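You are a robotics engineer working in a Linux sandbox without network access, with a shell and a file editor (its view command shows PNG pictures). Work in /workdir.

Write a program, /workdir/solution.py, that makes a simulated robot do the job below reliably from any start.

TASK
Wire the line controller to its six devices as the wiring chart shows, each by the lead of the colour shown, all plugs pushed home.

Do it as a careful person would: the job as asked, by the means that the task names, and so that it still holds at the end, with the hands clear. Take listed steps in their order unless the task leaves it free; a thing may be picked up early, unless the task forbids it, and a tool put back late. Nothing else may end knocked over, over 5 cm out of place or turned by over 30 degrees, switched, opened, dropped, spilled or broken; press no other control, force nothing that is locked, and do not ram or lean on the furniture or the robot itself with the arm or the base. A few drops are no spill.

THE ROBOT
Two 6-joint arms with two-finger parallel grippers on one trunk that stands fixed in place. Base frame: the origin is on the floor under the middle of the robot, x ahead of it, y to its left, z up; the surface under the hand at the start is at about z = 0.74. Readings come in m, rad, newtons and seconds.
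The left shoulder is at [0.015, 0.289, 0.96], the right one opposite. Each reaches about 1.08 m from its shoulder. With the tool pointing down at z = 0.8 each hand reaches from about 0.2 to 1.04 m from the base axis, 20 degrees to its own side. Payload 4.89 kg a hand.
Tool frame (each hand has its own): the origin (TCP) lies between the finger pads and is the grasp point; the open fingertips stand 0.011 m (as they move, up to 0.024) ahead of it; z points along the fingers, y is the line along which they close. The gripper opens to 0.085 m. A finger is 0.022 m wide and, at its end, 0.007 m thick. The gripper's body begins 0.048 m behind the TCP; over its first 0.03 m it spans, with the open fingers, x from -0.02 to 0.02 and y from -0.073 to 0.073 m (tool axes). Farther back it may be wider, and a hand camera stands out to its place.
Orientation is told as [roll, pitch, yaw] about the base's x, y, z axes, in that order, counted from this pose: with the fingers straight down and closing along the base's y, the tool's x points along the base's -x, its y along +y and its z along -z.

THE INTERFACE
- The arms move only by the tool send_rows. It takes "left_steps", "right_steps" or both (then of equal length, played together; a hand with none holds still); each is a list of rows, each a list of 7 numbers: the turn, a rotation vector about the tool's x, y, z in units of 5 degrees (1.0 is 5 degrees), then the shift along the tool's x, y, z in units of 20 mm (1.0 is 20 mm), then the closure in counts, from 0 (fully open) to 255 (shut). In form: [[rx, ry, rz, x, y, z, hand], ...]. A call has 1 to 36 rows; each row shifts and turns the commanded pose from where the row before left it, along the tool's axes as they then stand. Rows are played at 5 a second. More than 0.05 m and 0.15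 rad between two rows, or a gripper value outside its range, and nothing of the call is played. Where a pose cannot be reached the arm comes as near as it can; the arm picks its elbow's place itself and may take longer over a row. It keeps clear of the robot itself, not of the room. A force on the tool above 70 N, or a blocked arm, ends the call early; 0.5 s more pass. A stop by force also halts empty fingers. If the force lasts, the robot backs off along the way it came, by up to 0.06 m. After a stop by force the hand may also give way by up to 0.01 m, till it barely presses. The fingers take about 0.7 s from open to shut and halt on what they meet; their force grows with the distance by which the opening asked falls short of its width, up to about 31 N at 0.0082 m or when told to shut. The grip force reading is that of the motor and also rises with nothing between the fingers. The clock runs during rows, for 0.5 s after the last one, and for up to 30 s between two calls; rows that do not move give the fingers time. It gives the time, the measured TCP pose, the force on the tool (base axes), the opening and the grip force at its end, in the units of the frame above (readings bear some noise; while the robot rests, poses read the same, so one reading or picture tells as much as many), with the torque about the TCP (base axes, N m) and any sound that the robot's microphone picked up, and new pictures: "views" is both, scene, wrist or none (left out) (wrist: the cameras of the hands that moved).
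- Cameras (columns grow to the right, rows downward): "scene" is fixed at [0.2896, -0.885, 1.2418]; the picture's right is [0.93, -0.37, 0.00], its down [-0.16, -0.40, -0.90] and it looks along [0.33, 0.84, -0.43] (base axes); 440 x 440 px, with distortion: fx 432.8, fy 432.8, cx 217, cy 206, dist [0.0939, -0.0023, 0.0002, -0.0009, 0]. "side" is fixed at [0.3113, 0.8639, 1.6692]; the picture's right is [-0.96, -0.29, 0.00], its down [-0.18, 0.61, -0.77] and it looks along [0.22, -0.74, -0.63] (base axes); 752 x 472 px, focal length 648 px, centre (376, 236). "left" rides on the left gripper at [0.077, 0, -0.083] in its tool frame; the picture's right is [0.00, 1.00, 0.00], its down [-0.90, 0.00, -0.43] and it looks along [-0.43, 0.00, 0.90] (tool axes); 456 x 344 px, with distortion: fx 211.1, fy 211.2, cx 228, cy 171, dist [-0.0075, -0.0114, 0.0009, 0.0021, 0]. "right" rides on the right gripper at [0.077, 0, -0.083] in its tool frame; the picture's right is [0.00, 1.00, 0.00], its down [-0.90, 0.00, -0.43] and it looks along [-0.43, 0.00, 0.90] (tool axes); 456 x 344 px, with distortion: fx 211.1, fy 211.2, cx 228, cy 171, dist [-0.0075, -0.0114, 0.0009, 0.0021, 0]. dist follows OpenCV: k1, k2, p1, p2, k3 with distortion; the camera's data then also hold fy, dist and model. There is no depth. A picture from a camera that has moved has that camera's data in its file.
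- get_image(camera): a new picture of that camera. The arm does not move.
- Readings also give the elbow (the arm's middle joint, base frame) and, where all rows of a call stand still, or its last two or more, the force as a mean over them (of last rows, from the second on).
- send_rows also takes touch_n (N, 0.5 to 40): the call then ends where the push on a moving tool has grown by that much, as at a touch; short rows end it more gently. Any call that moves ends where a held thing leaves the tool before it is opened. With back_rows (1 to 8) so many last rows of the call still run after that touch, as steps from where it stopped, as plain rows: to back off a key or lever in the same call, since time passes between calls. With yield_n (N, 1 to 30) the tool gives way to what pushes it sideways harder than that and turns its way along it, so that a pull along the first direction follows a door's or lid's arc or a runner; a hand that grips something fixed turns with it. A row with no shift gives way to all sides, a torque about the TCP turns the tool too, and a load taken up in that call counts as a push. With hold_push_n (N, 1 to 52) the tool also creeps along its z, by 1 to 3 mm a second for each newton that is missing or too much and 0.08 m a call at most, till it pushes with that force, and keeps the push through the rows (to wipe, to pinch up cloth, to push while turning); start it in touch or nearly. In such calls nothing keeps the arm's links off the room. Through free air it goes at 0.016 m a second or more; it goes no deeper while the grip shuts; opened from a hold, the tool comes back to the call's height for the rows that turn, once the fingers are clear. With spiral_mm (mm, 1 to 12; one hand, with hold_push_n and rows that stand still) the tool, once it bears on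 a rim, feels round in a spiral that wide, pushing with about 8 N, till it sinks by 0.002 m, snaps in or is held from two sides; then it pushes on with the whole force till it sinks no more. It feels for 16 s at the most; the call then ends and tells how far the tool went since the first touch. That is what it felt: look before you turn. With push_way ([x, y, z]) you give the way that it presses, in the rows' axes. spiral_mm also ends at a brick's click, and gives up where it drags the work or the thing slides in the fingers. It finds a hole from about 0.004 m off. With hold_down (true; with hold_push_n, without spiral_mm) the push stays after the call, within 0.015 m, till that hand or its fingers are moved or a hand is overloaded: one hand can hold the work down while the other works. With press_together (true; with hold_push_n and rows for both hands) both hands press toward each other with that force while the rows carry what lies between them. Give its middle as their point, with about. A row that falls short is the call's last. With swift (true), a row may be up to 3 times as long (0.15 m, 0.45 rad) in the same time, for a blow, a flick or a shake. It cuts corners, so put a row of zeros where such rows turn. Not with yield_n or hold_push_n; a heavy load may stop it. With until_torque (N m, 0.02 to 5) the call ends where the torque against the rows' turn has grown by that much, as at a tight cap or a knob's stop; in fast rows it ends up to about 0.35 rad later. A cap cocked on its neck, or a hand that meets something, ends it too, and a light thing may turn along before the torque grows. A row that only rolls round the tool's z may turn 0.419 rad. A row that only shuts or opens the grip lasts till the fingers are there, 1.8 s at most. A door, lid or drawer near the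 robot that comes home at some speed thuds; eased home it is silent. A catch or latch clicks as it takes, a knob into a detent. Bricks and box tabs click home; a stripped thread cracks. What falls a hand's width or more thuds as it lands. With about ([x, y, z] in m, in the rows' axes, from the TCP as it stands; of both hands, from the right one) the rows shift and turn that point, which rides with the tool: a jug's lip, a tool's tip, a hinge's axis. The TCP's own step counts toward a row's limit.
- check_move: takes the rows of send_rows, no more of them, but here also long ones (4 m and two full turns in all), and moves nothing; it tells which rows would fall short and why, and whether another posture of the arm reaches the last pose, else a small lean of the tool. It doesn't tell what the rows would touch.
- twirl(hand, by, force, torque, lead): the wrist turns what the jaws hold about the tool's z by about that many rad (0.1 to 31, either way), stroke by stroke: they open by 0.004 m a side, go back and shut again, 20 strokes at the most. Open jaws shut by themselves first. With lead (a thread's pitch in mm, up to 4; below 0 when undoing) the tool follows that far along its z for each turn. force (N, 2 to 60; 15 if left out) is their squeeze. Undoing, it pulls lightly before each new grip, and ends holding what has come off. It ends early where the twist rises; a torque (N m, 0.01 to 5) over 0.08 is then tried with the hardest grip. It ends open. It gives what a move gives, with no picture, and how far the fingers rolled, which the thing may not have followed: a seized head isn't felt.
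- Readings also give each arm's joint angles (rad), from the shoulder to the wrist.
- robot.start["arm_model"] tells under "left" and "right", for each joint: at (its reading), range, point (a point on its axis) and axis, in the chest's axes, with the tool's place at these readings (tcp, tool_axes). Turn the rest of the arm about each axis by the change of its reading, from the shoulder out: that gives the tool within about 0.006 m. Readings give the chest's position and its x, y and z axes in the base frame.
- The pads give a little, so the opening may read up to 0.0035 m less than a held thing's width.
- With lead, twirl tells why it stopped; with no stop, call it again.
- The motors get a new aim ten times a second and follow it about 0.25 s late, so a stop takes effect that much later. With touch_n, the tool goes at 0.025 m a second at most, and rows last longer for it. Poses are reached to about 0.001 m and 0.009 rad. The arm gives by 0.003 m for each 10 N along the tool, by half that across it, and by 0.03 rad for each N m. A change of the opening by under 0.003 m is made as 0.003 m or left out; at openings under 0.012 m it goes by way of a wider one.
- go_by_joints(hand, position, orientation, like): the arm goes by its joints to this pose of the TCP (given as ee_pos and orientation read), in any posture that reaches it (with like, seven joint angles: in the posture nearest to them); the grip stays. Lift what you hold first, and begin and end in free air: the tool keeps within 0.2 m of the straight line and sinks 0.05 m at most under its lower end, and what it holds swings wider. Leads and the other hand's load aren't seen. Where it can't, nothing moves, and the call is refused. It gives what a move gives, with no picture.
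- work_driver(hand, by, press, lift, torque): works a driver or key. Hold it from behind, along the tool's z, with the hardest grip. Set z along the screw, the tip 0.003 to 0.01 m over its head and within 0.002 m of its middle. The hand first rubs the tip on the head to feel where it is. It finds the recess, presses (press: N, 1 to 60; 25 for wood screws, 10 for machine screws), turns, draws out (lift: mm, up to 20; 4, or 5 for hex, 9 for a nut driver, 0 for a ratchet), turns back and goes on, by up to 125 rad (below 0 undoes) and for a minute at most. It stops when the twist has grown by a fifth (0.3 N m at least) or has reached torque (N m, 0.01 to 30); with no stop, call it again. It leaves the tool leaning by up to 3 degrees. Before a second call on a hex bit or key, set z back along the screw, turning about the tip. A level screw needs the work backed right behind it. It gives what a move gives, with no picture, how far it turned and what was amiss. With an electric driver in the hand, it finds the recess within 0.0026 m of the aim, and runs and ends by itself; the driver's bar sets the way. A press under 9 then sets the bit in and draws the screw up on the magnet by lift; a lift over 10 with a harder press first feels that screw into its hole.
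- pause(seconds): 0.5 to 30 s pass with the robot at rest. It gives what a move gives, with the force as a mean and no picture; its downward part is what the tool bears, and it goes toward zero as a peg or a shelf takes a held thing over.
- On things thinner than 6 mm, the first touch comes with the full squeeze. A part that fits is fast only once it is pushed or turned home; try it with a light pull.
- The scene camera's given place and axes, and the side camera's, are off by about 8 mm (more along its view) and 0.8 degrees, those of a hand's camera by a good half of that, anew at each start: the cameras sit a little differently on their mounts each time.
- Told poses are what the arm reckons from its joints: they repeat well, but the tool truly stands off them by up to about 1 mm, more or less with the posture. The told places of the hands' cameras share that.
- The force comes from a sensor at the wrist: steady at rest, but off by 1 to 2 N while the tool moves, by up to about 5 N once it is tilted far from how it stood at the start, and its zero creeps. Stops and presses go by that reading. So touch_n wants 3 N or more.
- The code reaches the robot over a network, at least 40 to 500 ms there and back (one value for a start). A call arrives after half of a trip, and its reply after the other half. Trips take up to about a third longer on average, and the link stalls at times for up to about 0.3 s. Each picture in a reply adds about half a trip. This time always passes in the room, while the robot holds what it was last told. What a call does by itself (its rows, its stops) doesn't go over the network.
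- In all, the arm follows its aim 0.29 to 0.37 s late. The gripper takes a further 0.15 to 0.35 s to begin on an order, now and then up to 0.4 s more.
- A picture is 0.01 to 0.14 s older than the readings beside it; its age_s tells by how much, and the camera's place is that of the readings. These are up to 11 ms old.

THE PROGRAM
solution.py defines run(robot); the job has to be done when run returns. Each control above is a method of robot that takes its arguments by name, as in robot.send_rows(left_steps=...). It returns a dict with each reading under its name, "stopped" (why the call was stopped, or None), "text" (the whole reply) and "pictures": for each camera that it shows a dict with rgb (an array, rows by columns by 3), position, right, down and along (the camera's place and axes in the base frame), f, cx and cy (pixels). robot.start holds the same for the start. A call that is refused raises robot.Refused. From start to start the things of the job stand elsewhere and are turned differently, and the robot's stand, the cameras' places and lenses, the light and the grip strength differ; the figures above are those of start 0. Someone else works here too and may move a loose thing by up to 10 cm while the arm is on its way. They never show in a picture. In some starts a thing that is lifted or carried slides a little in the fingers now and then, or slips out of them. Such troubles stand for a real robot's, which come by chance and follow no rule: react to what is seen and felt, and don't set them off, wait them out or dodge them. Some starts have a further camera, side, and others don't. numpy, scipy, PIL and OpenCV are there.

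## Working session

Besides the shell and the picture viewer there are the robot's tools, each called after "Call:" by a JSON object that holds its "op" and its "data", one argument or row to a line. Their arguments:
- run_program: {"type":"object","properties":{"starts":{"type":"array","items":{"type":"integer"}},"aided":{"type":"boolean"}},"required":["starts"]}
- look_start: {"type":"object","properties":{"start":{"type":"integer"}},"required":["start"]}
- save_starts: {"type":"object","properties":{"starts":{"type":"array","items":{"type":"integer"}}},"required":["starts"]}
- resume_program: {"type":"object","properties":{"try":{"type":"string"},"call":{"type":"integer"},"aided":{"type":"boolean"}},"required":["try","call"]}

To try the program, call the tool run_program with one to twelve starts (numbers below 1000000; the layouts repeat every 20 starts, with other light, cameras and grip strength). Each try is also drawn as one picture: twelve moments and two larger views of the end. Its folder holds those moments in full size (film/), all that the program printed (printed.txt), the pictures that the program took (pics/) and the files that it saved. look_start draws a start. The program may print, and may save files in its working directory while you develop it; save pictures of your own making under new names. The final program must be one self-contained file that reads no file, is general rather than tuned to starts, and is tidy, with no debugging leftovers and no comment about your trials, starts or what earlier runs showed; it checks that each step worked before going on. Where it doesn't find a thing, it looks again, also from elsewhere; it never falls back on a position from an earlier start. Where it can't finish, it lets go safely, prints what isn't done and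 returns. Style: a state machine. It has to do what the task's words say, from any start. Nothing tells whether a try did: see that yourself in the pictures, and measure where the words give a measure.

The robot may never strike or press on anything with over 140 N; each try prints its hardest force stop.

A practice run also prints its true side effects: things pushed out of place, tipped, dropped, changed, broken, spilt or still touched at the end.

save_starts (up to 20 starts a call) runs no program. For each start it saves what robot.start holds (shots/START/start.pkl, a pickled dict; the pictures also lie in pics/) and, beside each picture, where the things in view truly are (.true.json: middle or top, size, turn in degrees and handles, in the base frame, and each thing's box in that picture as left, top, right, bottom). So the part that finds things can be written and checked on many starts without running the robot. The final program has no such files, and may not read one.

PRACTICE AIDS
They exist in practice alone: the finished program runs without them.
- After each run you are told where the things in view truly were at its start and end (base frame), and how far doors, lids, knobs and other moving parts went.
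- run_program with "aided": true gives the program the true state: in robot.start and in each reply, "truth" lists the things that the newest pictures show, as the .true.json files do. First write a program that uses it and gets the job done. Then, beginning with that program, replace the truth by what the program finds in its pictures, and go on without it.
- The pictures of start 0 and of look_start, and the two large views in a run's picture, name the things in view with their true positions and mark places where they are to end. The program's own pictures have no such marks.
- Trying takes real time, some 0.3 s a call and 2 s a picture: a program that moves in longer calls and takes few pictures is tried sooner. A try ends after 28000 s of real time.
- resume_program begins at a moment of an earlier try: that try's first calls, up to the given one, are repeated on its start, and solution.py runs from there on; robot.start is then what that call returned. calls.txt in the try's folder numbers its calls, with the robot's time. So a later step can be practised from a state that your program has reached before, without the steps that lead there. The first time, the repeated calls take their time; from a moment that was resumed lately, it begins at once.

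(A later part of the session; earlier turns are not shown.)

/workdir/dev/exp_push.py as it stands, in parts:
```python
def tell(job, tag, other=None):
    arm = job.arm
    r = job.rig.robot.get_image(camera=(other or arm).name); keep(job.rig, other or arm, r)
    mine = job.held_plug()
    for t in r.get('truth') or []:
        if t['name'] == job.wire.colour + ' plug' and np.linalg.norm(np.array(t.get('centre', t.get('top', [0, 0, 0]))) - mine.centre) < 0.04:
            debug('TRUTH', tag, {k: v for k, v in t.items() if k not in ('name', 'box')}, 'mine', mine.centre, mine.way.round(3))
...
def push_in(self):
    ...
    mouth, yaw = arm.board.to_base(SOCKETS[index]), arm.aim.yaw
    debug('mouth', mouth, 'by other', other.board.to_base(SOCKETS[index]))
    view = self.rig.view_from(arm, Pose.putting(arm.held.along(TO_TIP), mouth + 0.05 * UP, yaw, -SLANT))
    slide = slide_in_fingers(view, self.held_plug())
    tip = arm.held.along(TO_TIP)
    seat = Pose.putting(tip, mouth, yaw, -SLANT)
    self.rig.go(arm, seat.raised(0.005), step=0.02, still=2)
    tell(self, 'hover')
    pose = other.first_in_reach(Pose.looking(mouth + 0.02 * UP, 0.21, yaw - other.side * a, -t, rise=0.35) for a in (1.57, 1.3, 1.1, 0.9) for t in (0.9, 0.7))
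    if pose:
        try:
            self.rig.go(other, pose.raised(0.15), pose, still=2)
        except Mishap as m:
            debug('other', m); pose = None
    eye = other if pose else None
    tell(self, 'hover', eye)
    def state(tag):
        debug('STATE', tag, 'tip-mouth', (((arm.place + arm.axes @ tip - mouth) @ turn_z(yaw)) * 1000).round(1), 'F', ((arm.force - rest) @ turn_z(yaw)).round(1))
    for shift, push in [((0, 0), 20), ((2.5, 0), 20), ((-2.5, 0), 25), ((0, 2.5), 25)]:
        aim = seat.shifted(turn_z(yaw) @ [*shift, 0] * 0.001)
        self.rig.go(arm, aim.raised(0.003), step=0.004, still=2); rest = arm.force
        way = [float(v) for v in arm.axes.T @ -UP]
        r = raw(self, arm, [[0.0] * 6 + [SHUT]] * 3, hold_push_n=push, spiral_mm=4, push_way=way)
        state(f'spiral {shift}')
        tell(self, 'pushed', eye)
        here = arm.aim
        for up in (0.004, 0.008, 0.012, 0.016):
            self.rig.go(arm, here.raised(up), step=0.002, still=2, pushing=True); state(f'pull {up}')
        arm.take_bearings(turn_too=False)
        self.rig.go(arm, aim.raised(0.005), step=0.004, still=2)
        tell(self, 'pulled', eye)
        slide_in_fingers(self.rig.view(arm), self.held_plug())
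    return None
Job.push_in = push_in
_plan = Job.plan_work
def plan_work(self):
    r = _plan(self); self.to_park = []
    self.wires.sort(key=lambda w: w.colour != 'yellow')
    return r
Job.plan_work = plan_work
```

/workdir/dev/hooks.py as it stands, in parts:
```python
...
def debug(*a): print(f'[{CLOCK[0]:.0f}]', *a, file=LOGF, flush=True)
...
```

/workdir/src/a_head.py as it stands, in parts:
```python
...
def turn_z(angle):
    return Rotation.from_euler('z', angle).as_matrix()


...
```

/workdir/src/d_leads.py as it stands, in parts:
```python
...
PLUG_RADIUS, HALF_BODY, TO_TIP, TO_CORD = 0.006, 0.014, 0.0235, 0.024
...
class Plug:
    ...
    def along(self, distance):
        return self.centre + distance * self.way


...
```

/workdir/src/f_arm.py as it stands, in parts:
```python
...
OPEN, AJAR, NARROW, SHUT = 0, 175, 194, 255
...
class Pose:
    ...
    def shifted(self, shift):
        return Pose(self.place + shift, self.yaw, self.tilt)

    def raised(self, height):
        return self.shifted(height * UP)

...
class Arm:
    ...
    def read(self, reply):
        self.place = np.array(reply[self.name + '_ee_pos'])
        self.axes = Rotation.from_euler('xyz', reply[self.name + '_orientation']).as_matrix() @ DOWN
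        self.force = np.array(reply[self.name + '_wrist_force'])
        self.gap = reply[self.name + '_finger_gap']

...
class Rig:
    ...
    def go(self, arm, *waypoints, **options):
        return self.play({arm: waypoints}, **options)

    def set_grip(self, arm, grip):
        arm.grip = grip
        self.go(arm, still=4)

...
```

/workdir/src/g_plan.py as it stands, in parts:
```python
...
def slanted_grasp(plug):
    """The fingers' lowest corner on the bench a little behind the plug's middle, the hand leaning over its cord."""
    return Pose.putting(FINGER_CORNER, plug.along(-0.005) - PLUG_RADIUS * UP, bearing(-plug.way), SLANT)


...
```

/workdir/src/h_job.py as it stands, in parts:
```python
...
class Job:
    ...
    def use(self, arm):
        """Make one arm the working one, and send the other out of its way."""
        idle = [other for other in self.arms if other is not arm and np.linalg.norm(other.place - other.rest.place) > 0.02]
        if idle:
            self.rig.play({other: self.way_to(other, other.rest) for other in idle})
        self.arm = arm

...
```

```bash
cd /workdir && for s in 2 3; do echo "--- $s"; sed -n '/== push_in/,$p' runs/011_start$s/log.txt | grep "mouth \|slide\|TRUTH\|heard\|went" | grep -v "STATE pull" | sed "s/'size': \[0.012, 0.012, 0.048\], //; s/'foot_top_z.*mine/mine/; s/stopped in row 3 (right hand)://; s/the right tool went since the first touch/went/" | cut -c1-200; done; ls runs/011_start1/pics | tail -32 | grep png | tr '\n' ' '
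```

```text
--- 2
[72] mouth [ 0.5785 -0.0061  0.7751] by other [ 0.579  -0.0046  0.7732]
[74] slide -0.0018 130.0 39.0
[76] TRUTH hover {'centre': [0.579, -0.006, 0.803], 'yaw': -113.0, 'tilt': 1, mine [ 0.5786 -0.0061  0.803 ] [-0.     0.002 -1.   ]
[82] TRUTH hover {'centre': [0.578, -0.006, 0.803], 'yaw': -113.0, 'tilt': 1, mine [ 0.5784 -0.0059  0.8031] [-0.     0.002 -1.   ]
   #47 87.9 r [0.5604 0.0032 0.8013] y-25 t-45 e[ -1.1   1.2 -15.3] F[-1.1 -1.3  3.2] g0.012  it sank and bears again, or i ['went: [-0.001, 0.0006, -0.008]', 'heard: snap']
[88] STATE spiral (0, 0) tip-mouth [  0.7   0.8 -10.5] F [ 0.2 -1.2  2.6]
[88] TRUTH pushed {'centre': [0.578, -0.005, 0.789], 'yaw': -112.0, 'tilt': 3, mine [ 0.5781 -0.0054  0.788 ] [ 0.06  -0.015 -0.998]
   #50 91.5 r [0.5604 0.0033 0.8097] y-25 t-45 e[0.  0.1 0.4] F[ 0.6 -1.3  3.1] g0.012  ['heard: pop']
[96] TRUTH pulled {'centre': [0.579, -0.007, 0.806], 'yaw': -112.0, 'tilt': 3, mine [ 0.5788 -0.0067  0.8057] [ 0.061 -0.015 -0.998]
[96] slide -0.0022 116.0 39.0
   #57 101.8 r [0.5625 0.0019 0.8015] y-25 t-45 e[ -1.3   1.2 -14.4] F[-2.  -0.8  2.7] g0.012  it sank and bears again, or i ['went: [-0.001, 0.0007, -0.0094]', 'heard: snap']
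[102] STATE spiral (2.5, 0) tip-mouth [  2.5   0.6 -10.7] F [-0.9 -1.2  1.8]
[102] TRUTH pushed {'centre': [0.58, -0.006, 0.789], 'yaw': -110.0, 'tilt': 3, mine [ 0.5801 -0.0064  0.7879] [ 0.043 -0.011 -0.999]
   #60 105.4 r [0.5627 0.0021 0.8098] y-25 t-45 e[0.2 0.2 0.3] F[ 1.1 -1.2  3.6] g0.012  ['heard: pop']
[110] TRUTH pulled {'centre': [0.582, -0.008, 0.805], 'yaw': -110.0, 'tilt': 3, mine [ 0.582  -0.0083  0.804 ] [ 0.046 -0.015 -0.999]
[110] slide -0.0024 132.0 42.0
   #67 129.7 r [0.5556 0.0009 0.8061] y-25 t-45 e[ -3.5  -2.5 -10.2] F[ 1.1 -3.5  9. ] g0.0115  ['went: [-0.0032, -0.0027, -0.005]']
[130] STATE spiral (-2.5, 0) tip-mouth [-4.5 -3.3 -6.7] F [ 3.2 -2.1  8.1]
[130] TRUTH pushed {'centre': [0.572, -0.006, 0.794], 'yaw': -107.0, 'tilt': 33, mine [ 0.5728 -0.0071  0.7918] [ 0.009 -0.004 -1.   ]
[138] TRUTH pulled {'centre': [0.575, -0.005, 0.807], 'yaw': -107.0, 'tilt': 34, mine [ 0.5764 -0.0052  0.8041] [ 0.    -0.002 -1.   ]
[138] slide -0.0038 207.0 85.0
   #77 158.0 r [0.5618 0.0034 0.8055] y-25 t-45 e[ -0.3  -0.6 -10.2] F[2.1 1.2 7.5] g0.0115  ['went: [-0.0002, -0.0009, -0.0004]']
[158] STATE spiral (0, 2.5) tip-mouth [-0.2  2.2 -7.4] F [2.  2.7 7. ]
[158] TRUTH pushed {'centre': [0.578, -0.004, 0.794], 'yaw': -107.0, 'tilt': 35, mine [ 0.5791 -0.0043  0.7911] [ 0.009  0.006 -1.   ]
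[166] TRUTH pulled {'centre': [0.578, -0.004, 0.806], 'yaw': -108.0, 'tilt': 36, mine [ 0.5793 -0.0041  0.803 ] [ 0.002  0.001 -1.   ]
[166] slide -0.0032 236.0 106.0
--- 3
[81] mouth [ 0.6798 -0.0548  0.775 ] by other [ 0.6791 -0.0554  0.7735]
[83] slide -0.0002 149.0 40.0
[86] TRUTH hover {'centre': [0.68, -0.055, 0.802], 'yaw': -121.0, 'tilt': 2, mine [ 0.6795 -0.0545  0.803 ] [-0.002  0.001 -1.   ]
[92] TRUTH hover {'centre': [0.68, -0.054, 0.802], 'yaw': -121.0, 'tilt': 2, mine [ 0.6793 -0.0541  0.8031] [-0.002  0.001 -1.   ]
   #47 104.0 r [ 0.6624 -0.0459  0.8009] y-25 t-45 e[  0.2   0.3 -15.4] F[ 1.  -3.1 -2.8] g0.012  it sank and bears again, or i ['went: [-0.0001, 0.0012, -0.01]', 'heard: snap']
[104] STATE spiral (0, 0) tip-mouth [  0.3  -0.9 -11.6] F [-0.7  0.3 -1.8]
[104] TRUTH pushed {'centre': [0.679, -0.056, 0.788], 'yaw': -122.0, 'tilt': 1, mine [ 0.6792 -0.0553  0.7869] [ 0.021 -0.019 -1.   ]
   #50 108.2 r [ 0.6627 -0.0458  0.8103] y-25 t-45 e[0.3 0.1 1.4] F[ 2.9 -6.1  1.8] g0.012  ['heard: pop']
[114] TRUTH pulled {'centre': [0.679, -0.057, 0.806], 'yaw': -123.0, 'tilt': 2, mine [ 0.6794 -0.0566  0.8042] [ 0.022 -0.021 -1.   ]
[114] slide -0.0028 139.0 43.0
   #57 123.2 r [ 0.6645 -0.0482  0.8006] y-25 t-45 e[  0.   -0.6 -15.2] F[ 2.  -4.6  0. ] g0.012  it sank and bears again, or i ['went: [-0.0001, -0.0003, -0.0078]']
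[123] STATE spiral (2.5, 0) tip-mouth [ 7.8 -0.9 -9.1] F [ 1.1 -0.2  0.7]
[123] TRUTH pushed {'centre': [0.682, -0.057, 0.793], 'yaw': -122.0, 'tilt': 9, mine [ 0.6832 -0.0573  0.7892] [ 0.137 -0.068 -0.988]
[133] TRUTH pulled {'centre': [0.683, -0.056, 0.811], 'yaw': -122.0, 'tilt': 9, mine [ 0.6836 -0.0563  0.8069] [ 0.135 -0.067 -0.989]
[133] slide -0.0058 172.0 64.0
   #67 153.4 r [ 0.6615 -0.0455  0.8043] y-25 t-45 e[  0.9   0.6 -11.4] F[-0.5  0.2  7.6] g0.0116  ['went: [0.0008, 0.0004, -0.0023]']
[153] STATE spiral (-2.5, 0) tip-mouth [-1.6  0.8 -8.7] F [-4.   3.1  8.5]
[153] TRUTH pushed {'centre': [0.678, -0.053, 0.795], 'yaw': -122.0, 'tilt': 30, mine [ 0.6786 -0.0534  0.7898] [ 0.003  0.003 -1.   ]
[163] TRUTH pulled {'centre': [0.678, -0.054, 0.808], 'yaw': -121.0, 'tilt': 30, mine [ 0.6787 -0.0538  0.8036] [-0.001 -0.001 -1.   ]
[163] slide -0.0064 236.0 89.0
   #77 183.4 r [ 0.6627 -0.0446  0.8039] y-25 t-45 e[ -0.1  -0.2 -12.2] F[ 2.7 -5.6  8.6] g0.012  ['went: [0.0, -0.0002, -0.0003]']
[183] STATE spiral (0, 2.5) tip-mouth [-0.7  1.6 -9. ] F [ 1.9 -1.1  8.9]
[183] TRUTH pushed {'centre': [0.679, -0.053, 0.795], 'yaw': -123.0, 'tilt': 30, mine [ 0.6797 -0.053   0.7896] [ 0.009 -0.001 -1.   ]
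[193] TRUTH pulled {'centre': [0.68, -0.053, 0.808], 'yaw': -122.0, 'tilt': 31, mine [ 0.6806 -0.0527  0.8029] [ 0.001  0.005 -1.   ]
[193] slide -0.006 241.0 88.0
041_right.png 053_right.png 055_right.png 058_left.png 062_left.png 069_left.png 070_right.png 075_left.png 082_left.png 083_right.png 087_left.png 094_left.png 095_right.png 099_left.png 105_left.png 107_right.png 
```

```bash
cd /workdir
python - <<'EOF'
p='/workdir/dev/exp_push.py'; s=open(p).read()
a=s.index("    pose = other.first_in_reach"); b=s.index("Job.push_in = push_in")
s=s[:a]+'''    def state(tag):
        debug('STATE', tag, 'tip-mouth', (((arm.place + arm.axes @ tip - mouth) @ turn_z(yaw)) * 1000).round(1), 'F', ((arm.force - rest) @ turn_z(yaw)).round(1), self.rig.snapped)
    ways = {0: (1, 0), 1: (-1, 0), 2: (0, 1), 3: (0, -1)}
    k = int(round((self.board.origin[1] + 0.135) / 0.05)) if True else 0
    seq = [(0, 0)] + [(m * a, m * b) for m in (1.2, 2.0, 2.8, 3.6) for a, b in ((0, 1), (1, 0), (0, -1), (-1, 0))[k % 4:] + ((0, 1), (1, 0), (0, -1), (-1, 0))[:k % 4]]
    for n, shift in enumerate(seq):
        aim = seat.shifted(turn_z(yaw) @ [*shift, 0] * 0.001)
        self.rig.snapped = False
        self.rig.go(arm, aim.raised(0.003), step=0.004, still=3); rest = arm.force
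        debug('TRIAL', shift)
        self.rig.go(arm, aim.raised(-0.005), step=0.002, still=3, pushing=True); state('5')
        self.rig.go(arm, aim.raised(-0.016), step=0.003, still=3, pushing=True); state('16')
        if not self.rig.snapped:
            self.rig.go(arm, aim.raised(-0.019), step=0.003, still=3, pushing=True); state('19')
        tell(self, 'pushed')
        if not self.rig.snapped:
            self.rig.go(arm, aim.raised(0.005), step=0.004); tell(self, 'out')
            self.rig.go(arm, seat.raised(-0.004), step=0.002, still=2, pushing=True); state('retry 4')
            self.rig.go(arm, seat.raised(-0.019), step=0.003, still=3, pushing=True); state('retry 19'); tell(self, 'retried')
            if not self.rig.snapped: break
        self.rig.go(arm, arm.aim.shifted(arm.place - arm.aim.place))
        self.rig.set_grip(arm, NARROW)
        self.rig.go(arm, seat.raised(-0.0105), still=2); rest = arm.force
        self.rig.set_grip(arm, SHUT); state('regrasp')
        if n == 0:
            lateral = ((arm.force - rest) @ turn_z(yaw))[1]
            seat = seat.shifted(turn_z(yaw) @ [0, lateral * 0.00025, 0])
        self.rig.go(arm, seat.raised(0.008), step=0.003, still=1)
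    return None
'''+s[b:]
open('/workdir/dev/exp_push2.py','w').write(s)
p='/workdir/src/g_plan.py'; s=open(p).read()
s=s.replace("plug.along(-0.005) - PLUG_RADIUS","plug.along(-0.007) - PLUG_RADIUS"); open(p,'w').write(s)
EOF
python dev/build.py dev +dev/exp_push2.py
```

```text
1263 lines
```

Call:
{"op": "run_program", "data": {
  "starts": [0,1,2,4],
  "aided": true
}}

```text
start 0: the program ran to its end; ended at 296 s after 143 calls; force stops 0; side effects: wr yellow lead b is still touched; wr yellow lead is still touched; picture: runs/012_start0/film.png
truly, at the start (base frame, m): red lead middle [0.868, 0.185, 0.743]; red plug middle [0.759, 0.222, 0.746], turned -101.0 degrees; red plug middle [0.753, 0.191, 0.746], turned -101.0 degrees; white lead middle [0.793, -0.413, 0.743]; white plug middle [0.681, -0.404, 0.746], turned -89.0 degrees; white plug middle [0.68, -0.423, 0.746], turned -92.0 degrees; blue lead middle [0.623, -0.052, 0.767]; blue plug middle [0.515, -0.037, 0.746], turned -88.0 degrees; blue plug middle [0.516, -0.068, 0.746], turned -88.0 degrees; yellow lead middle [0.621, -0.422, 0.743]; yellow plug middle [0.519, -0.37, 0.746], turned -84.0 degrees; yellow plug middle [0.522, -0.402, 0.746], turned -84.0 degrees; purple lead middle [0.799, 0.102, 0.743]; purple plug middle [0.691, 0.139, 0.746], turned -101.0 degrees; purple plug middle [0.685, 0.107, 0.746], turned -101.0 degrees; orange lead middle [0.716, -0.364, 0.743]
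truly, at the end (base frame, m): red lead middle [0.868, 0.185, 0.743]; red plug middle [0.759, 0.222, 0.746], turned -101.0 degrees; red plug middle [0.753, 0.191, 0.746], turned -101.0 degrees; white lead middle [0.793, -0.413, 0.743]; white plug middle [0.681, -0.404, 0.746], turned -89.0 degrees; white plug middle [0.68, -0.423, 0.746], turned -92.0 degrees; blue lead middle [0.623, -0.052, 0.767]; blue plug middle [0.515, -0.037, 0.746], turned -88.0 degrees; blue plug middle [0.516, -0.068, 0.746], turned -88.0 degrees; yellow lead middle [0.636, -0.106, 0.793]; yellow plug middle [0.577, -0.241, 0.75], turned -3.0 degrees; yellow plug middle [0.678, -0.055, 0.793], turned -125.0 degrees; purple lead middle [0.799, 0.102, 0.743]; purple plug middle [0.691, 0.139, 0.746], turned -101.0 degrees; purple plug middle [0.685, 0.107, 0.746], turned -101.0 degrees; orange lead middle [0.716, -0.364, 0.743]
chart: port 1 red to device 3, port 2 white to device 1, port 3 blue to device 5, port 4 yellow to device 2, port 5 purple to device 6, port 6 orange to device 4
END 295 filled [] looks [1, 0, 0, 0, 0, 0]

start 1: the program ran to its end; ended at 330 s after 172 calls; force stops 0; side effects: wr yellow lead b is still touched; picture: runs/012_start1/film.png
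truly, at the start (base frame, m): red lead middle [0.602, 0.253, 0.743]; red plug middle [0.499, 0.247, 0.746], turned -103.0 degrees; red plug middle [0.492, 0.216, 0.746], turned -103.0 degrees; white lead middle [0.66, -0.179, 0.743]; white plug middle [0.547, -0.162, 0.746], turned -90.0 degrees; white plug middle [0.546, -0.194, 0.746], turned -90.0 degrees; blue lead middle [0.747, 0.218, 0.743]; blue plug middle [0.634, 0.237, 0.746], turned -92.0 degrees; blue plug middle [0.633, 0.206, 0.746], turned -92.0 degrees; yellow lead middle [0.846, -0.413, 0.743]; yellow plug middle [0.734, -0.39, 0.746], turned -94.0 degrees; yellow plug middle [0.732, -0.422, 0.746], turned -94.0 degrees; purple lead middle [0.83, 0.272, 0.743]; purple plug middle [0.734, 0.304, 0.746], turned -124.0 degrees; purple plug middle [0.716, 0.277, 0.746], turned -124.0 degrees; orange lead middle [0.612, -0.162, 0.746]
truly, at the end (base frame, m): red lead middle [0.602, 0.253, 0.743]; red plug middle [0.499, 0.247, 0.746], turned -103.0 degrees; red plug middle [0.492, 0.216, 0.746], turned -103.0 degrees; white lead middle [0.66, -0.179, 0.743]; white plug middle [0.547, -0.162, 0.746], turned -90.0 degrees; white plug middle [0.546, -0.194, 0.746], turned -90.0 degrees; blue lead middle [0.747, 0.218, 0.743]; blue plug middle [0.634, 0.237, 0.746], turned -92.0 degrees; yellow lead middle [0.703, 0.158, 0.775]; yellow plug middle [0.569, 0.211, 0.748], turned -88.0 degrees; yellow plug middle [0.677, 0.093, 0.793], turned -58.0 degrees; purple lead middle [0.83, 0.272, 0.743]; purple plug middle [0.734, 0.304, 0.746], turned -124.0 degrees; purple plug middle [0.716, 0.277, 0.746], turned -124.0 degrees; orange lead middle [0.612, -0.162, 0.746]; orange plug middle [0.53, -0.08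, 0.746], turned -112.0 degrees
chart: port 1 red to device 3, port 2 white to device 1, port 3 blue to device 5, port 4 yellow to device 2, port 5 purple to device 6, port 6 orange to device 4
mishap: the right hand fell short
mishap: the right hand fell short
END 330 filled [] looks [2, 0, 0, 0, 0, 0]

start 2: the program ran to its end; ended at 193 s after 116 calls; force stops 0; side effects: wr yellow lead b is still touched; wr blue lead is still touched; picture: runs/012_start2/film.png
truly, at the start (base frame, m): red lead middle [0.528, 0.233, 0.743]; red plug middle [0.416, 0.207, 0.746], turned -69.0 degrees; red plug middle [0.428, 0.177, 0.746], turned -69.0 degrees; white lead middle [0.531, -0.234, 0.764]; white plug middle [0.424, -0.239, 0.746], turned -82.0 degrees; white plug middle [0.429, -0.271, 0.746], turned -82.0 degrees; blue lead middle [0.545, 0.044, 0.775]; blue plug middle [0.445, 0.074, 0.746], turned -95.0 degrees; blue plug middle [0.443, 0.043, 0.746], turned -95.0 degrees; yellow lead middle [0.726, -0.404, 0.743]; yellow plug middle [0.616, -0.436, 0.746], turned -66.0 degrees; yellow plug middle [0.629, -0.465, 0.746], turned -66.0 degrees; purple lead middle [0.622, 0.122, 0.743]; purple plug middle [0.512, 0.154, 0.746], turned -99.0 degrees; purple plug middle [0.508, 0.123, 0.746], turned -99.0 degrees; orange lead middle [0.694, -0.293, 0.743]
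truly, at the end (base frame, m): red lead middle [0.528, 0.233, 0.743]; red plug middle [0.416, 0.207, 0.746], turned -69.0 degrees; red plug middle [0.428, 0.177, 0.746], turned -69.0 degrees; white lead middle [0.531, -0.234, 0.764]; white plug middle [0.424, -0.239, 0.746], turned -82.0 degrees; white plug middle [0.429, -0.271, 0.746], turned -82.0 degrees; blue lead middle [0.547, 0.045, 0.762]; blue plug middle [0.445, 0.073, 0.746], turned -92.0 degrees; blue plug middle [0.438, 0.041, 0.746], turned -93.0 degrees; yellow lead middle [0.603, -0.093, 0.809]; yellow plug middle [0.478, -0.132, 0.761], turned -152.0 degrees; yellow plug middle [0.58, -0.006, 0.793], turned -106.0 degrees; purple lead middle [0.622, 0.122, 0.743]; purple plug middle [0.512, 0.154, 0.746], turned -99.0 degrees; purple plug middle [0.508, 0.123, 0.746], turned -99.0 degrees; orange lead middle [0.694, -0.293, 0.743]
chart: port 1 red to device 3, port 2 white to device 1, port 3 blue to device 5, port 4 yellow to device 2, port 5 purple to device 6, port 6 orange to device 4
END 193 filled [] looks [1, 0, 0, 0, 0, 0]

start 4: the program ran to its end; ended at 232 s after 141 calls; force stops 0; side effects: wr yellow lead a is still touched; picture: runs/012_start4/film.png
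truly, at the start (base frame, m): red lead middle [0.551, 0.165, 0.743]; red plug middle [0.46, 0.157, 0.746], turned -118.0 degrees; red plug middle [0.445, 0.129, 0.746], turned -118.0 degrees; white lead middle [0.758, -0.324, 0.743]; white plug middle [0.644, -0.331, 0.746], turned -78.0 degrees; white plug middle [0.65, -0.362, 0.746], turned -79.0 degrees; blue lead middle [0.57, 0.074, 0.766]; blue plug middle [0.473, 0.026, 0.746], turned -51.0 degrees; blue plug middle [0.493, 0.001, 0.746], turned -51.0 degrees; yellow lead middle [0.789, -0.422, 0.743]; yellow plug middle [0.677, -0.397, 0.746], turned -94.0 degrees; yellow plug middle [0.674, -0.429, 0.746], turned -94.0 degrees; purple lead middle [0.643, 0.114, 0.743]; purple plug middle [0.53, 0.133, 0.746], turned -92.0 degrees; purple plug middle [0.529, 0.102, 0.746], turned -92.0 degrees; orange lead middle [0.568, -0.283, 0.744]
truly, at the end (base frame, m): red lead middle [0.551, 0.165, 0.743]; red plug middle [0.46, 0.157, 0.746], turned -118.0 degrees; red plug middle [0.445, 0.129, 0.746], turned -118.0 degrees; white lead middle [0.758, -0.324, 0.743]; white plug middle [0.644, -0.331, 0.746], turned -78.0 degrees; white plug middle [0.65, -0.362, 0.746], turned -79.0 degrees; blue lead middle [0.57, 0.074, 0.766]; blue plug middle [0.473, 0.026, 0.746], turned -51.0 degrees; blue plug middle [0.493, 0.001, 0.746], turned -51.0 degrees; yellow lead middle [0.659, -0.093, 0.804]; yellow plug middle [0.63, -0.005, 0.793], turned -107.0 degrees; yellow plug middle [0.529, -0.13, 0.757], turned -74.0 degrees; purple lead middle [0.643, 0.114, 0.743]; purple plug middle [0.53, 0.133, 0.746], turned -92.0 degrees; purple plug middle [0.529, 0.102, 0.746], turned -92.0 degrees; orange lead middle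 [0.568, -0.283, 0.744]
chart: port 1 red to device 3, port 2 white to device 1, port 3 blue to device 5, port 4 yellow to device 2, port 5 purple to device 6, port 6 orange to device 4
END 232 filled [] looks [1, 0, 0, 0, 0, 0]
```

```bash
cd /workdir; cat > tmp/show.py <<'EOF'
import re,sys
for s in sys.argv[1:]:
    print('---',s); line=''
    for l in open(f'runs/{s}/log.txt'):
        if 'TRIAL' in l: print(line); line=l.split('TRIAL')[1].strip()+' '
        elif 'STATE' in l:
            m=re.search(r'STATE (.*) tip-mouth (\[.*?\]) F (\[.*?\]) (\w+)',l); line+=f"| {m[1]} {' '.join(m[2].split())} F{' '.join(m[3].split())}{'*' if m[4]=='True' else ''} "
        elif 'TRUTH' in l:
            m=re.search(r"TRUTH (\w+).*'centre': (\[.*?\]).*'tilt': (\d+)",l); line+=f'<{m[1]} {m[2]} {m[3]}deg> '
        elif 'mouth' in l or 'slide' in l: print(l.strip())
    print(line)
EOF
python tmp/show.py 012_start0 012_start1 012_start2 012_start4
```

```text
--- 012_start0
[88] mouth [ 0.6781 -0.0548  0.7747] by other [ 0.6786 -0.0554  0.7732]
[90] slide -0.0024 138.0 29.0
<hover [0.679, -0.055, 0.805] 1deg> 
(0, 0) | 5 [ 0.1 -0.2 -3.4] F[-0.3 -0.8 3.5] | 16 [ 0.2 0.1 -11.4] F[-0.6 -2. 10. ]* <pushed [0.678, -0.055, 0.788] 3deg> | regrasp [ 0.5 0.1 -10.3] F[ 0.1 -0.4 0.1]* 
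(0.0, 1.2) | 5 [ 0.1 0.6 -2.9] F[ 0.7 -1.5 4. ] | 16 [ 0.6 0.4 -10.2] F[ 1.1 -2.9 11.5]* <pushed [0.679, -0.054, 0.788] 3deg> | regrasp [ 0.4 0.6 -10.3] F[ 0.3 -0.3 0.6]* 
(1.2, 0.0) | 5 [ 1.4 0. -2.8] F[-2.5 -1.3 4.4] | 16 [ 2. 0.5 -10.4] F[-0.5 -2.3 12. ]* <pushed [0.679, -0.055, 0.788] 2deg> | regrasp [ -0.2 0.2 -11.4] F[ 0. 0.1 -0.1]* 
(0.0, -1.2) | 5 [ 0.9 -0.8 -3.4] F[-0.3 1.4 2.8] | 16 [ 0.7 -0.4 -11.6] F[0.1 1.9 7.9]* <pushed [0.68, -0.056, 0.789] 3deg> | regrasp [ -0.1 -0.3 -10.3] F[ 0.6 -0.5 -0.2]* 
(-1.2, 0.0) | 5 [-0.6 -0.3 -3.3] F[ 0.3 -0.8 4.1] | 16 [ -0.7 -0.1 -10.9] F[-0.8 -0. 10.8]* <pushed [0.679, -0.055, 0.788] 1deg> | regrasp [ 0.4 0.1 -10.8] F[-0.3 -0.4 -0.4]* 
(0.0, 2.0) | 5 [ 0. 1.8 -1.9] F[ 0. -1.9 6.3] | 16 [ 0.9 1.1 -7.1] F[-1.2 -5. 17.1] | 19 [ 0.9 1.1 -11. ] F[-0.9 -5.5 15.4]* <pushed [0.68, -0.055, 0.788] 3deg> | regrasp [ 0.7 -0.2 -10.7] F[-0. 0.3 0. ]* 
(2.0, 0.0) | 5 [ 1.4 -0. -3.1] F[-0.1 -0.9 3.4] | 16 [ 2.9 0.4 -7. ] F[-0.5 -2.4 17.4] | 19 [ 3.6 0.4 -8.2] F[ 1.1 -2.8 21.2] <pushed [0.681, -0.056, 0.792] 6deg> <out [0.681, -0.056, 0.806] 4deg> | retry 4 [ 0.4 -0.5 -4. ] F[1.9 1. 1.4] | retry 19 [ 0.6 -0.1 -12.4] F[ 0.5 -1.9 15.6]* <retried [0.679, -0.055, 0.788] 0deg> | regrasp [ 0. -0.3 -11.5] F[ 0.1 -0.2 0.2]* 
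(0.0, -2.0) | 5 [-0.1 -1.2 -3. ] F[-0.1 2.4 2.9] | 16 [ 0.2 -0.6 -7.7] F[-0.8 0.8 15.6] | 19 [ 0.5 -0.4 -11.6] F[-0.4 0.5 14. ]* <pushed [0.679, -0.056, 0.788] 1deg> | regrasp [ 0.3 -0.4 -10.3] F[ 0. -0.1 0.3]* 
(-2.0, 0.0) | 5 [-1.5 -0.4 -2.1] F[ 2.4 -1.2 5.6] | 16 [-1.6 0.2 -6.8] F[-1. -2.8 17.4] | 19 [ -1.1 -0.1 -10.7] F[ 1.7 -2.5 16.3]* <pushed [0.678, -0.055, 0.788] 3deg> | regrasp [ 0.3 -0.9 -10.4] F[ 0.3 -0.4 0.4]* 
(0.0, 2.8) | 5 [ 0.1 2.5 -1.4] F[-0.4 -1.6 7.8] | 16 [ 1.1 3.2 -5.9] F[-0.1 -3.1 19.8] | 19 [ 1.3 2.9 -9.3] F[-0.1 -3.6 19.9] <pushed [0.68, -0.052, 0.798] 1deg> <out [0.679, -0.052, 0.811] 2deg> | retry 4 [-0.3 0.6 -3.3] F[ 0.1 0.3 -0.5] | retry 19 [ 0.4 0.1 -13.9] F[-0.5 -2.2 11.2] <retried [0.678, -0.055, 0.793] 2deg> 
--- 012_start1
[78] mouth [0.6788 0.0959 0.776 ] by other [0.6804 0.0943 0.7748]
[80] slide -0.0012 109.0 34.0
<hover [0.679, 0.095, 0.803] 1deg> 
(0, 0) | 5 [ 0.1 0.1 -2.5] F[ 0.2 -1.4 5.2] | 16 [ 0.4 -0.3 -9.8] F[ 0.1 -2.8 12.2]* <pushed [0.679, 0.095, 0.788] 0deg> | regrasp [ 0.1 0.3 -10. ] F[ 0.2 -0.8 0.8]* 
(-1.2, 0.0) | 5 [-0.6 -0.5 -2.5] F[-0.3 0.2 4. ] | 16 [ -0.6 -0.4 -10.1] F[ 0.7 -1.1 10.1]* <pushed [0.679, 0.095, 0.788] 1deg> | regrasp [ 0.2 -0.8 -10.2] F[-0.2 -0.6 0.2]* 
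(0.0, 1.2) | 5 [ 0.1 0.8 -1.7] F[-0.1 -1.5 5.6] | 16 [ 0.3 0.2 -10.4] F[-0.6 -5.7 10.4]* <pushed [0.679, 0.095, 0.788] 2deg> | regrasp [ 0.2 -0. -10.3] F[-0. -0.4 0. ]* 
(1.2, 0.0) | 5 [ 1.4 -0.3 -2.9] F[ 0.4 -0.9 4.7] | 16 [ 1.3 -0.1 -10.3] F[-0.3 -2.1 10. ]* <pushed [0.679, 0.095, 0.788] 1deg> | regrasp [ -0.1 -1. -10.2] F[-0.3 -0.6 -0.3]* 
(0.0, -1.2) | 5 [ 0.3 -0.8 -2.7] F[1.3 2.4 3.9] | 16 [ 0.3 -0.7 -10.4] F[1.6 1. 9. ]* <pushed [0.679, 0.094, 0.788] 1deg> | regrasp [ -0.7 -0.4 -10.3] F[0.4 0.4 0.2]* 
(-2.0, 0.0) | 5 [-1.6 -0.2 -3.1] F[ 0.3 -0.7 4.6] | 16 [ -1.3 -0.3 -10.5] F[ 1.2 -1.8 10.5]* <pushed [0.679, 0.095, 0.788] 1deg> | regrasp [ -0.3 0.1 -11.2] F[0.4 0.1 0.9]* 
(0.0, 2.0) | 5 [ 0.3 0.5 -2.4] F[-0. -5. 4.7] | 16 [ 0.2 0.2 -7.4] F[-2.1 -6.8 15.3] | 19 [ 0.3 0.3 -11.2] F[-2. -6.1 14.3]* <pushed [0.679, 0.095, 0.788] 2deg> | regrasp [ 0.4 -0.1 -10.4] F[-0.2 0.1 0. ]* 
(2.0, 0.0) | 5 [ 2.1 -0.2 -2.7] F[ 0. -1.2 3.9] | 16 [ 2. -0.2 -10.2] F[-0.6 -2. 10.5]* <pushed [0.68, 0.094, 0.788] 3deg> | regrasp [ -0.6 -0.4 -10.1] F[-0.2 1. -0.1]* 
(0.0, -2.0) | 5 [-0. -1.4 -2.9] F[1.4 2.3 4.7] | 16 [-0.1 -1.2 -7. ] F[ 0.4 -1.1 16. ] | 19 [ -0.5 -1.1 -10.6] F[-1. 0.3 15.1]* <pushed [0.68, 0.094, 0.788] 3deg> | regrasp [ -0.4 -0.1 -10.4] F[ 0.2 0.7 -0.3]* 
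(-2.8, 0.0) | 5 [-1.9 -0.4 -2.2] F[1.6 2.1 6.4] | 16 [ -1.6 -0.3 -10.8] F[1.6 0.8 9.1]* <pushed [0.679, 0.095, 0.788] 1deg> | regrasp [ 0.3 -0.9 -10. ] F[-0.1 0.5 0.2]* 
[310] mouth [0.6804 0.0943 0.7748] by other [0.6788 0.0959 0.776 ]
[312] slide 0.0 88.0 13.0
(0.0, 2.8) | 5 [-0.3 2.9 -0.8] F[-0.9 -1.9 7.4] | 16 [ 0.3 3.4 -0.6] F[-2.9 -4. 26.5] <hover [0.678, 0.093, 0.803] 11deg> 
(0, 0) | 5 [-0.6 0.2 -1.2] F[-1.7 2.6 10.2] | 16 [-1.6 0.4 -4.4] F[-5.5 6. 25.8] | 19 [-1.5 0.4 -4.7] F[-5.3 7.3 31. ] <pushed [0.676, 0.092, 0.793] 11deg> <out [0.677, 0.093, 0.802] 9deg> | retry 4 [-0.4 0.4 -2. ] F[-2.5 2.3 5.4] | retry 19 [-0. 0.4 -5. ] F[-4.2 9.2 29.3] <retried [0.677, 0.093, 0.793] 8deg> 
--- 012_start2
[72] mouth [ 0.5784 -0.0063  0.7753] by other [ 0.5793 -0.0042  0.773 ]
[74] slide -0.002 123.0 36.0
<hover [0.579, -0.007, 0.804] 1deg> 
(0, 0) | 5 [ 0.2 1.1 -2.8] F[0.2 2.8 4.7] | 16 [ 0.4 1.1 -10.4] F[-1.7 0.5 11.1]* <pushed [0.579, -0.006, 0.788] 0deg> | regrasp [ 0.4 0.5 -10.3] F[0.3 1.8 1. ]* 
(1.2, 0.0) | 5 [ 1.9 0.7 -2.9] F[ 0.4 -0.5 4.3] | 16 [ 1.8 1.3 -10.6] F[-0.5 -1.1 10.5]* <pushed [0.58, -0.006, 0.788] 2deg> | regrasp [ 0.2 1.2 -10.3] F[-0.1 -0.4 0.3]* 
(0.0, -1.2) | 5 [-0.1 0.6 -3.4] F[1.4 3.1 4.1] | 16 [ -0.3 0.9 -10.5] F[-0.2 1.4 11.6]* <pushed [0.579, -0.006, 0.788] 1deg> | regrasp [ 0.6 0.7 -9.7] F[ 0.1 -0.3 0.3]* 
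(-1.2, 0.0) | 5 [-0.9 1.1 -3.1] F[-0.1 -1.3 6.1] | 16 [ -0.2 1.2 -10. ] F[ 0.2 -3.1 15.2]* <pushed [0.578, -0.005, 0.788] 2deg> | regrasp [ -0.5 1.3 -10.9] F[-0.1 0.4 0. ]* 
(0.0, 1.2) | 5 [-0.2 1.5 -3.1] F[-0.1 -1.4 3.5] | 16 [ 0.3 1.4 -11. ] F[ 0.2 -2.9 11. ]* <pushed [0.579, -0.005, 0.788] 1deg> | regrasp [ 0.1 0.4 -10.9] F[ 0. 0.1 -0.1]* 
(2.0, 0.0) | 5 [ 1.6 0.6 -3.6] F[-0.6 -0.3 3.5] | 16 [ 1.4 0.9 -10.7] F[-2.2 0.4 10.9]* <pushed [0.58, -0.006, 0.788] 2deg> | regrasp [ 0.1 0.4 -10.9] F[ 0.2 -0.7 0.4]* 
(0.0, -2.0) | 5 [ 0.4 -0.1 -2.6] F[1.2 3.4 4.2] | 16 [ 0.2 0.6 -11.2] F[-0. 5. 10.9]* <pushed [0.579, -0.006, 0.788] 2deg> | regrasp [ 0.9 0.6 -10.9] F[-0.1 -0. 0. ]* 
(-2.0, 0.0) | 5 [-2.3 0.4 -1.6] F[-0.6 -1.5 6.5] | 16 [-1.2 1. -4.1] F[ 0.6 -1. 22.1] | 19 [-0.7 1.1 -7.7] F[ 2.1 -3.2 22.8] <pushed [0.578, -0.005, 0.798] 6deg> <out [0.577, -0.005, 0.81] 7deg> | retry 4 [-0.4 0.5 -4.1] F[-0. 0.5 0.5] | retry 19 [ 1.6 0.9 -12.9] F[ 1.9 1.6 13.9] <retried [0.58, -0.006, 0.793] 3deg> 
--- 012_start4
[71] mouth [ 0.6285 -0.0044  0.7754] by other [ 0.6288 -0.0043  0.7744]
[72] slide -0.002 108.0 25.0
<hover [0.628, -0.005, 0.805] 2deg> 
(0, 0) | 5 [-0.3 -0.3 -3.2] F[-0.1 -0.7 3.2] | 16 [ -0.1 0.2 -11.3] F[-0.2 -1.7 8.7]* <pushed [0.628, -0.005, 0.788] 3deg> | regrasp [ -0.2 0.3 -10. ] F[-0.1 0.6 -0.2]* 
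(1.2, 0.0) | 5 [ 1. 0.5 -2.6] F[-0.7 -0.9 4.3] | 16 [ 1.7 0.4 -10.1] F[ 0.2 -2.3 11.3]* <pushed [0.629, -0.005, 0.788] 1deg> | regrasp [ -0.3 0.6 -10.2] F[ 0.2 -0.4 0. ]* 
(0.0, -1.2) | 5 [ 0.4 -0.5 -3.3] F[-0.2 2. 5.6] | 16 [ 0.5 -0.3 -10.4] F[-1.1 1.6 11.1]* <pushed [0.629, -0.006, 0.788] 2deg> | regrasp [ 0.5 0.7 -9.8] F[-0. 0.5 -0.4]* 
(-1.2, 0.0) | 5 [-0.8 0.6 -2.8] F[ 0. -1. 4.9] | 16 [ -0.4 0.6 -10. ] F[ 0.1 -2.8 11.3]* <pushed [0.629, -0.005, 0.788] 1deg> | regrasp [-0.5 0.6 -9.9] F[ 0. 0. -0.1]* 
(0.0, 1.2) | 5 [ 0.2 0.6 -3. ] F[-0.5 -2.1 5.4] | 16 [ 0.1 0.6 -10.2] F[-0.1 -2.7 11.5]* <pushed [0.629, -0.005, 0.788] 1deg> | regrasp [ -0. 0.2 -10.2] F[-0.1 -0.2 -0.1]* 
(2.0, 0.0) | 5 [ 2. 0.2 -3.2] F[-1.8 -0.9 5.2] | 16 [ 3.2 0.7 -6. ] F[ 0.2 -1.4 20.1] | 19 [ 3.5 0.5 -8.2] F[ 0.2 -1.4 21.2] <pushed [0.631, -0.006, 0.793] 6deg> <out [0.631, -0.006, 0.806] 6deg> | retry 4 [ 0.5 0. -3.6] F[ 0.4 -0.1 0.1] | retry 19 [ 0.9 0.2 -12.9] F[ 0.2 -0.1 12.3]* <retried [0.629, -0.005, 0.788] 1deg> | regrasp [ 0.4 0.2 -10.2] F[-0.1 -0.4 0. ]* 
(0.0, -2.0) | 5 [ 0.7 -0.5 -2.7] F[0.5 2.2 3.9] | 16 [ 0.3 -0.2 -10.3] F[ 0.1 1.7 10.3]* <pushed [0.629, -0.005, 0.788] 1deg> | regrasp [ -0.4 -0.2 -10.4] F[0.1 0. 0.1]* 
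(-2.0, 0.0) | 5 [-1.5 0.2 -3.2] F[ 0.5 -0.8 4.7] | 16 [ -1.5 0.5 -10.4] F[-0.5 -1.1 10.5]* <pushed [0.628, -0.005, 0.788] 3deg> | regrasp [ -0.5 -0.2 -10.3] F[-0.1 -0.4 0.3]* 
(0.0, 2.0) | 5 [ 0.4 2.2 -1.3] F[ 0.8 -1.5 8.7] | 16 [ 0.3 1.7 -7.9] F[ 0.2 -6.4 17.3] | 19 [ 0.4 1.1 -11.7] F[-0.1 -6.9 15.4]* <pushed [0.629, -0.004, 0.788] 3deg> | regrasp [ -0.8 1.2 -10.9] F[-0.1 -0. 0.2]* 
(2.8, 0.0) | 5 [ 3.1 0.3 -1.5] F[-0.4 -1.3 8.7] | 16 [ 2.9 1. -5.3] F[-0.9 -2.4 21.2] | 19 [ 2.8 1.2 -8.7] F[-0.6 -3.8 21.2] <pushed [0.632, -0.006, 0.797] 2deg> <out [0.632, -0.006, 0.81] 2deg> | retry 4 [ 0.6 -0. -3.4] F[-0. 0.1 0.1] | retry 19 [ 0.6 0.6 -13.4] F[-0.2 -1.5 12.4] <retried [0.63, -0.005, 0.793] 1deg> 
```

```bash
cd /workdir
python - <<'EOF'
import cv2,numpy as np
fs=['k0083_aloft','k0121_aloft','k0158_aloft','k0163_trailed','k0184_left','k0260_lifted']
ims=[cv2.imread(f'/workdir/runs/010_start0/{f}.jpg')[0:400,120:580] for f in fs]
cv2.imwrite('/workdir/tmp/m.png',np.vstack([np.hstack(ims[:3]),np.hstack(ims[3:])]))
EOF
```

```text
(no output)
```

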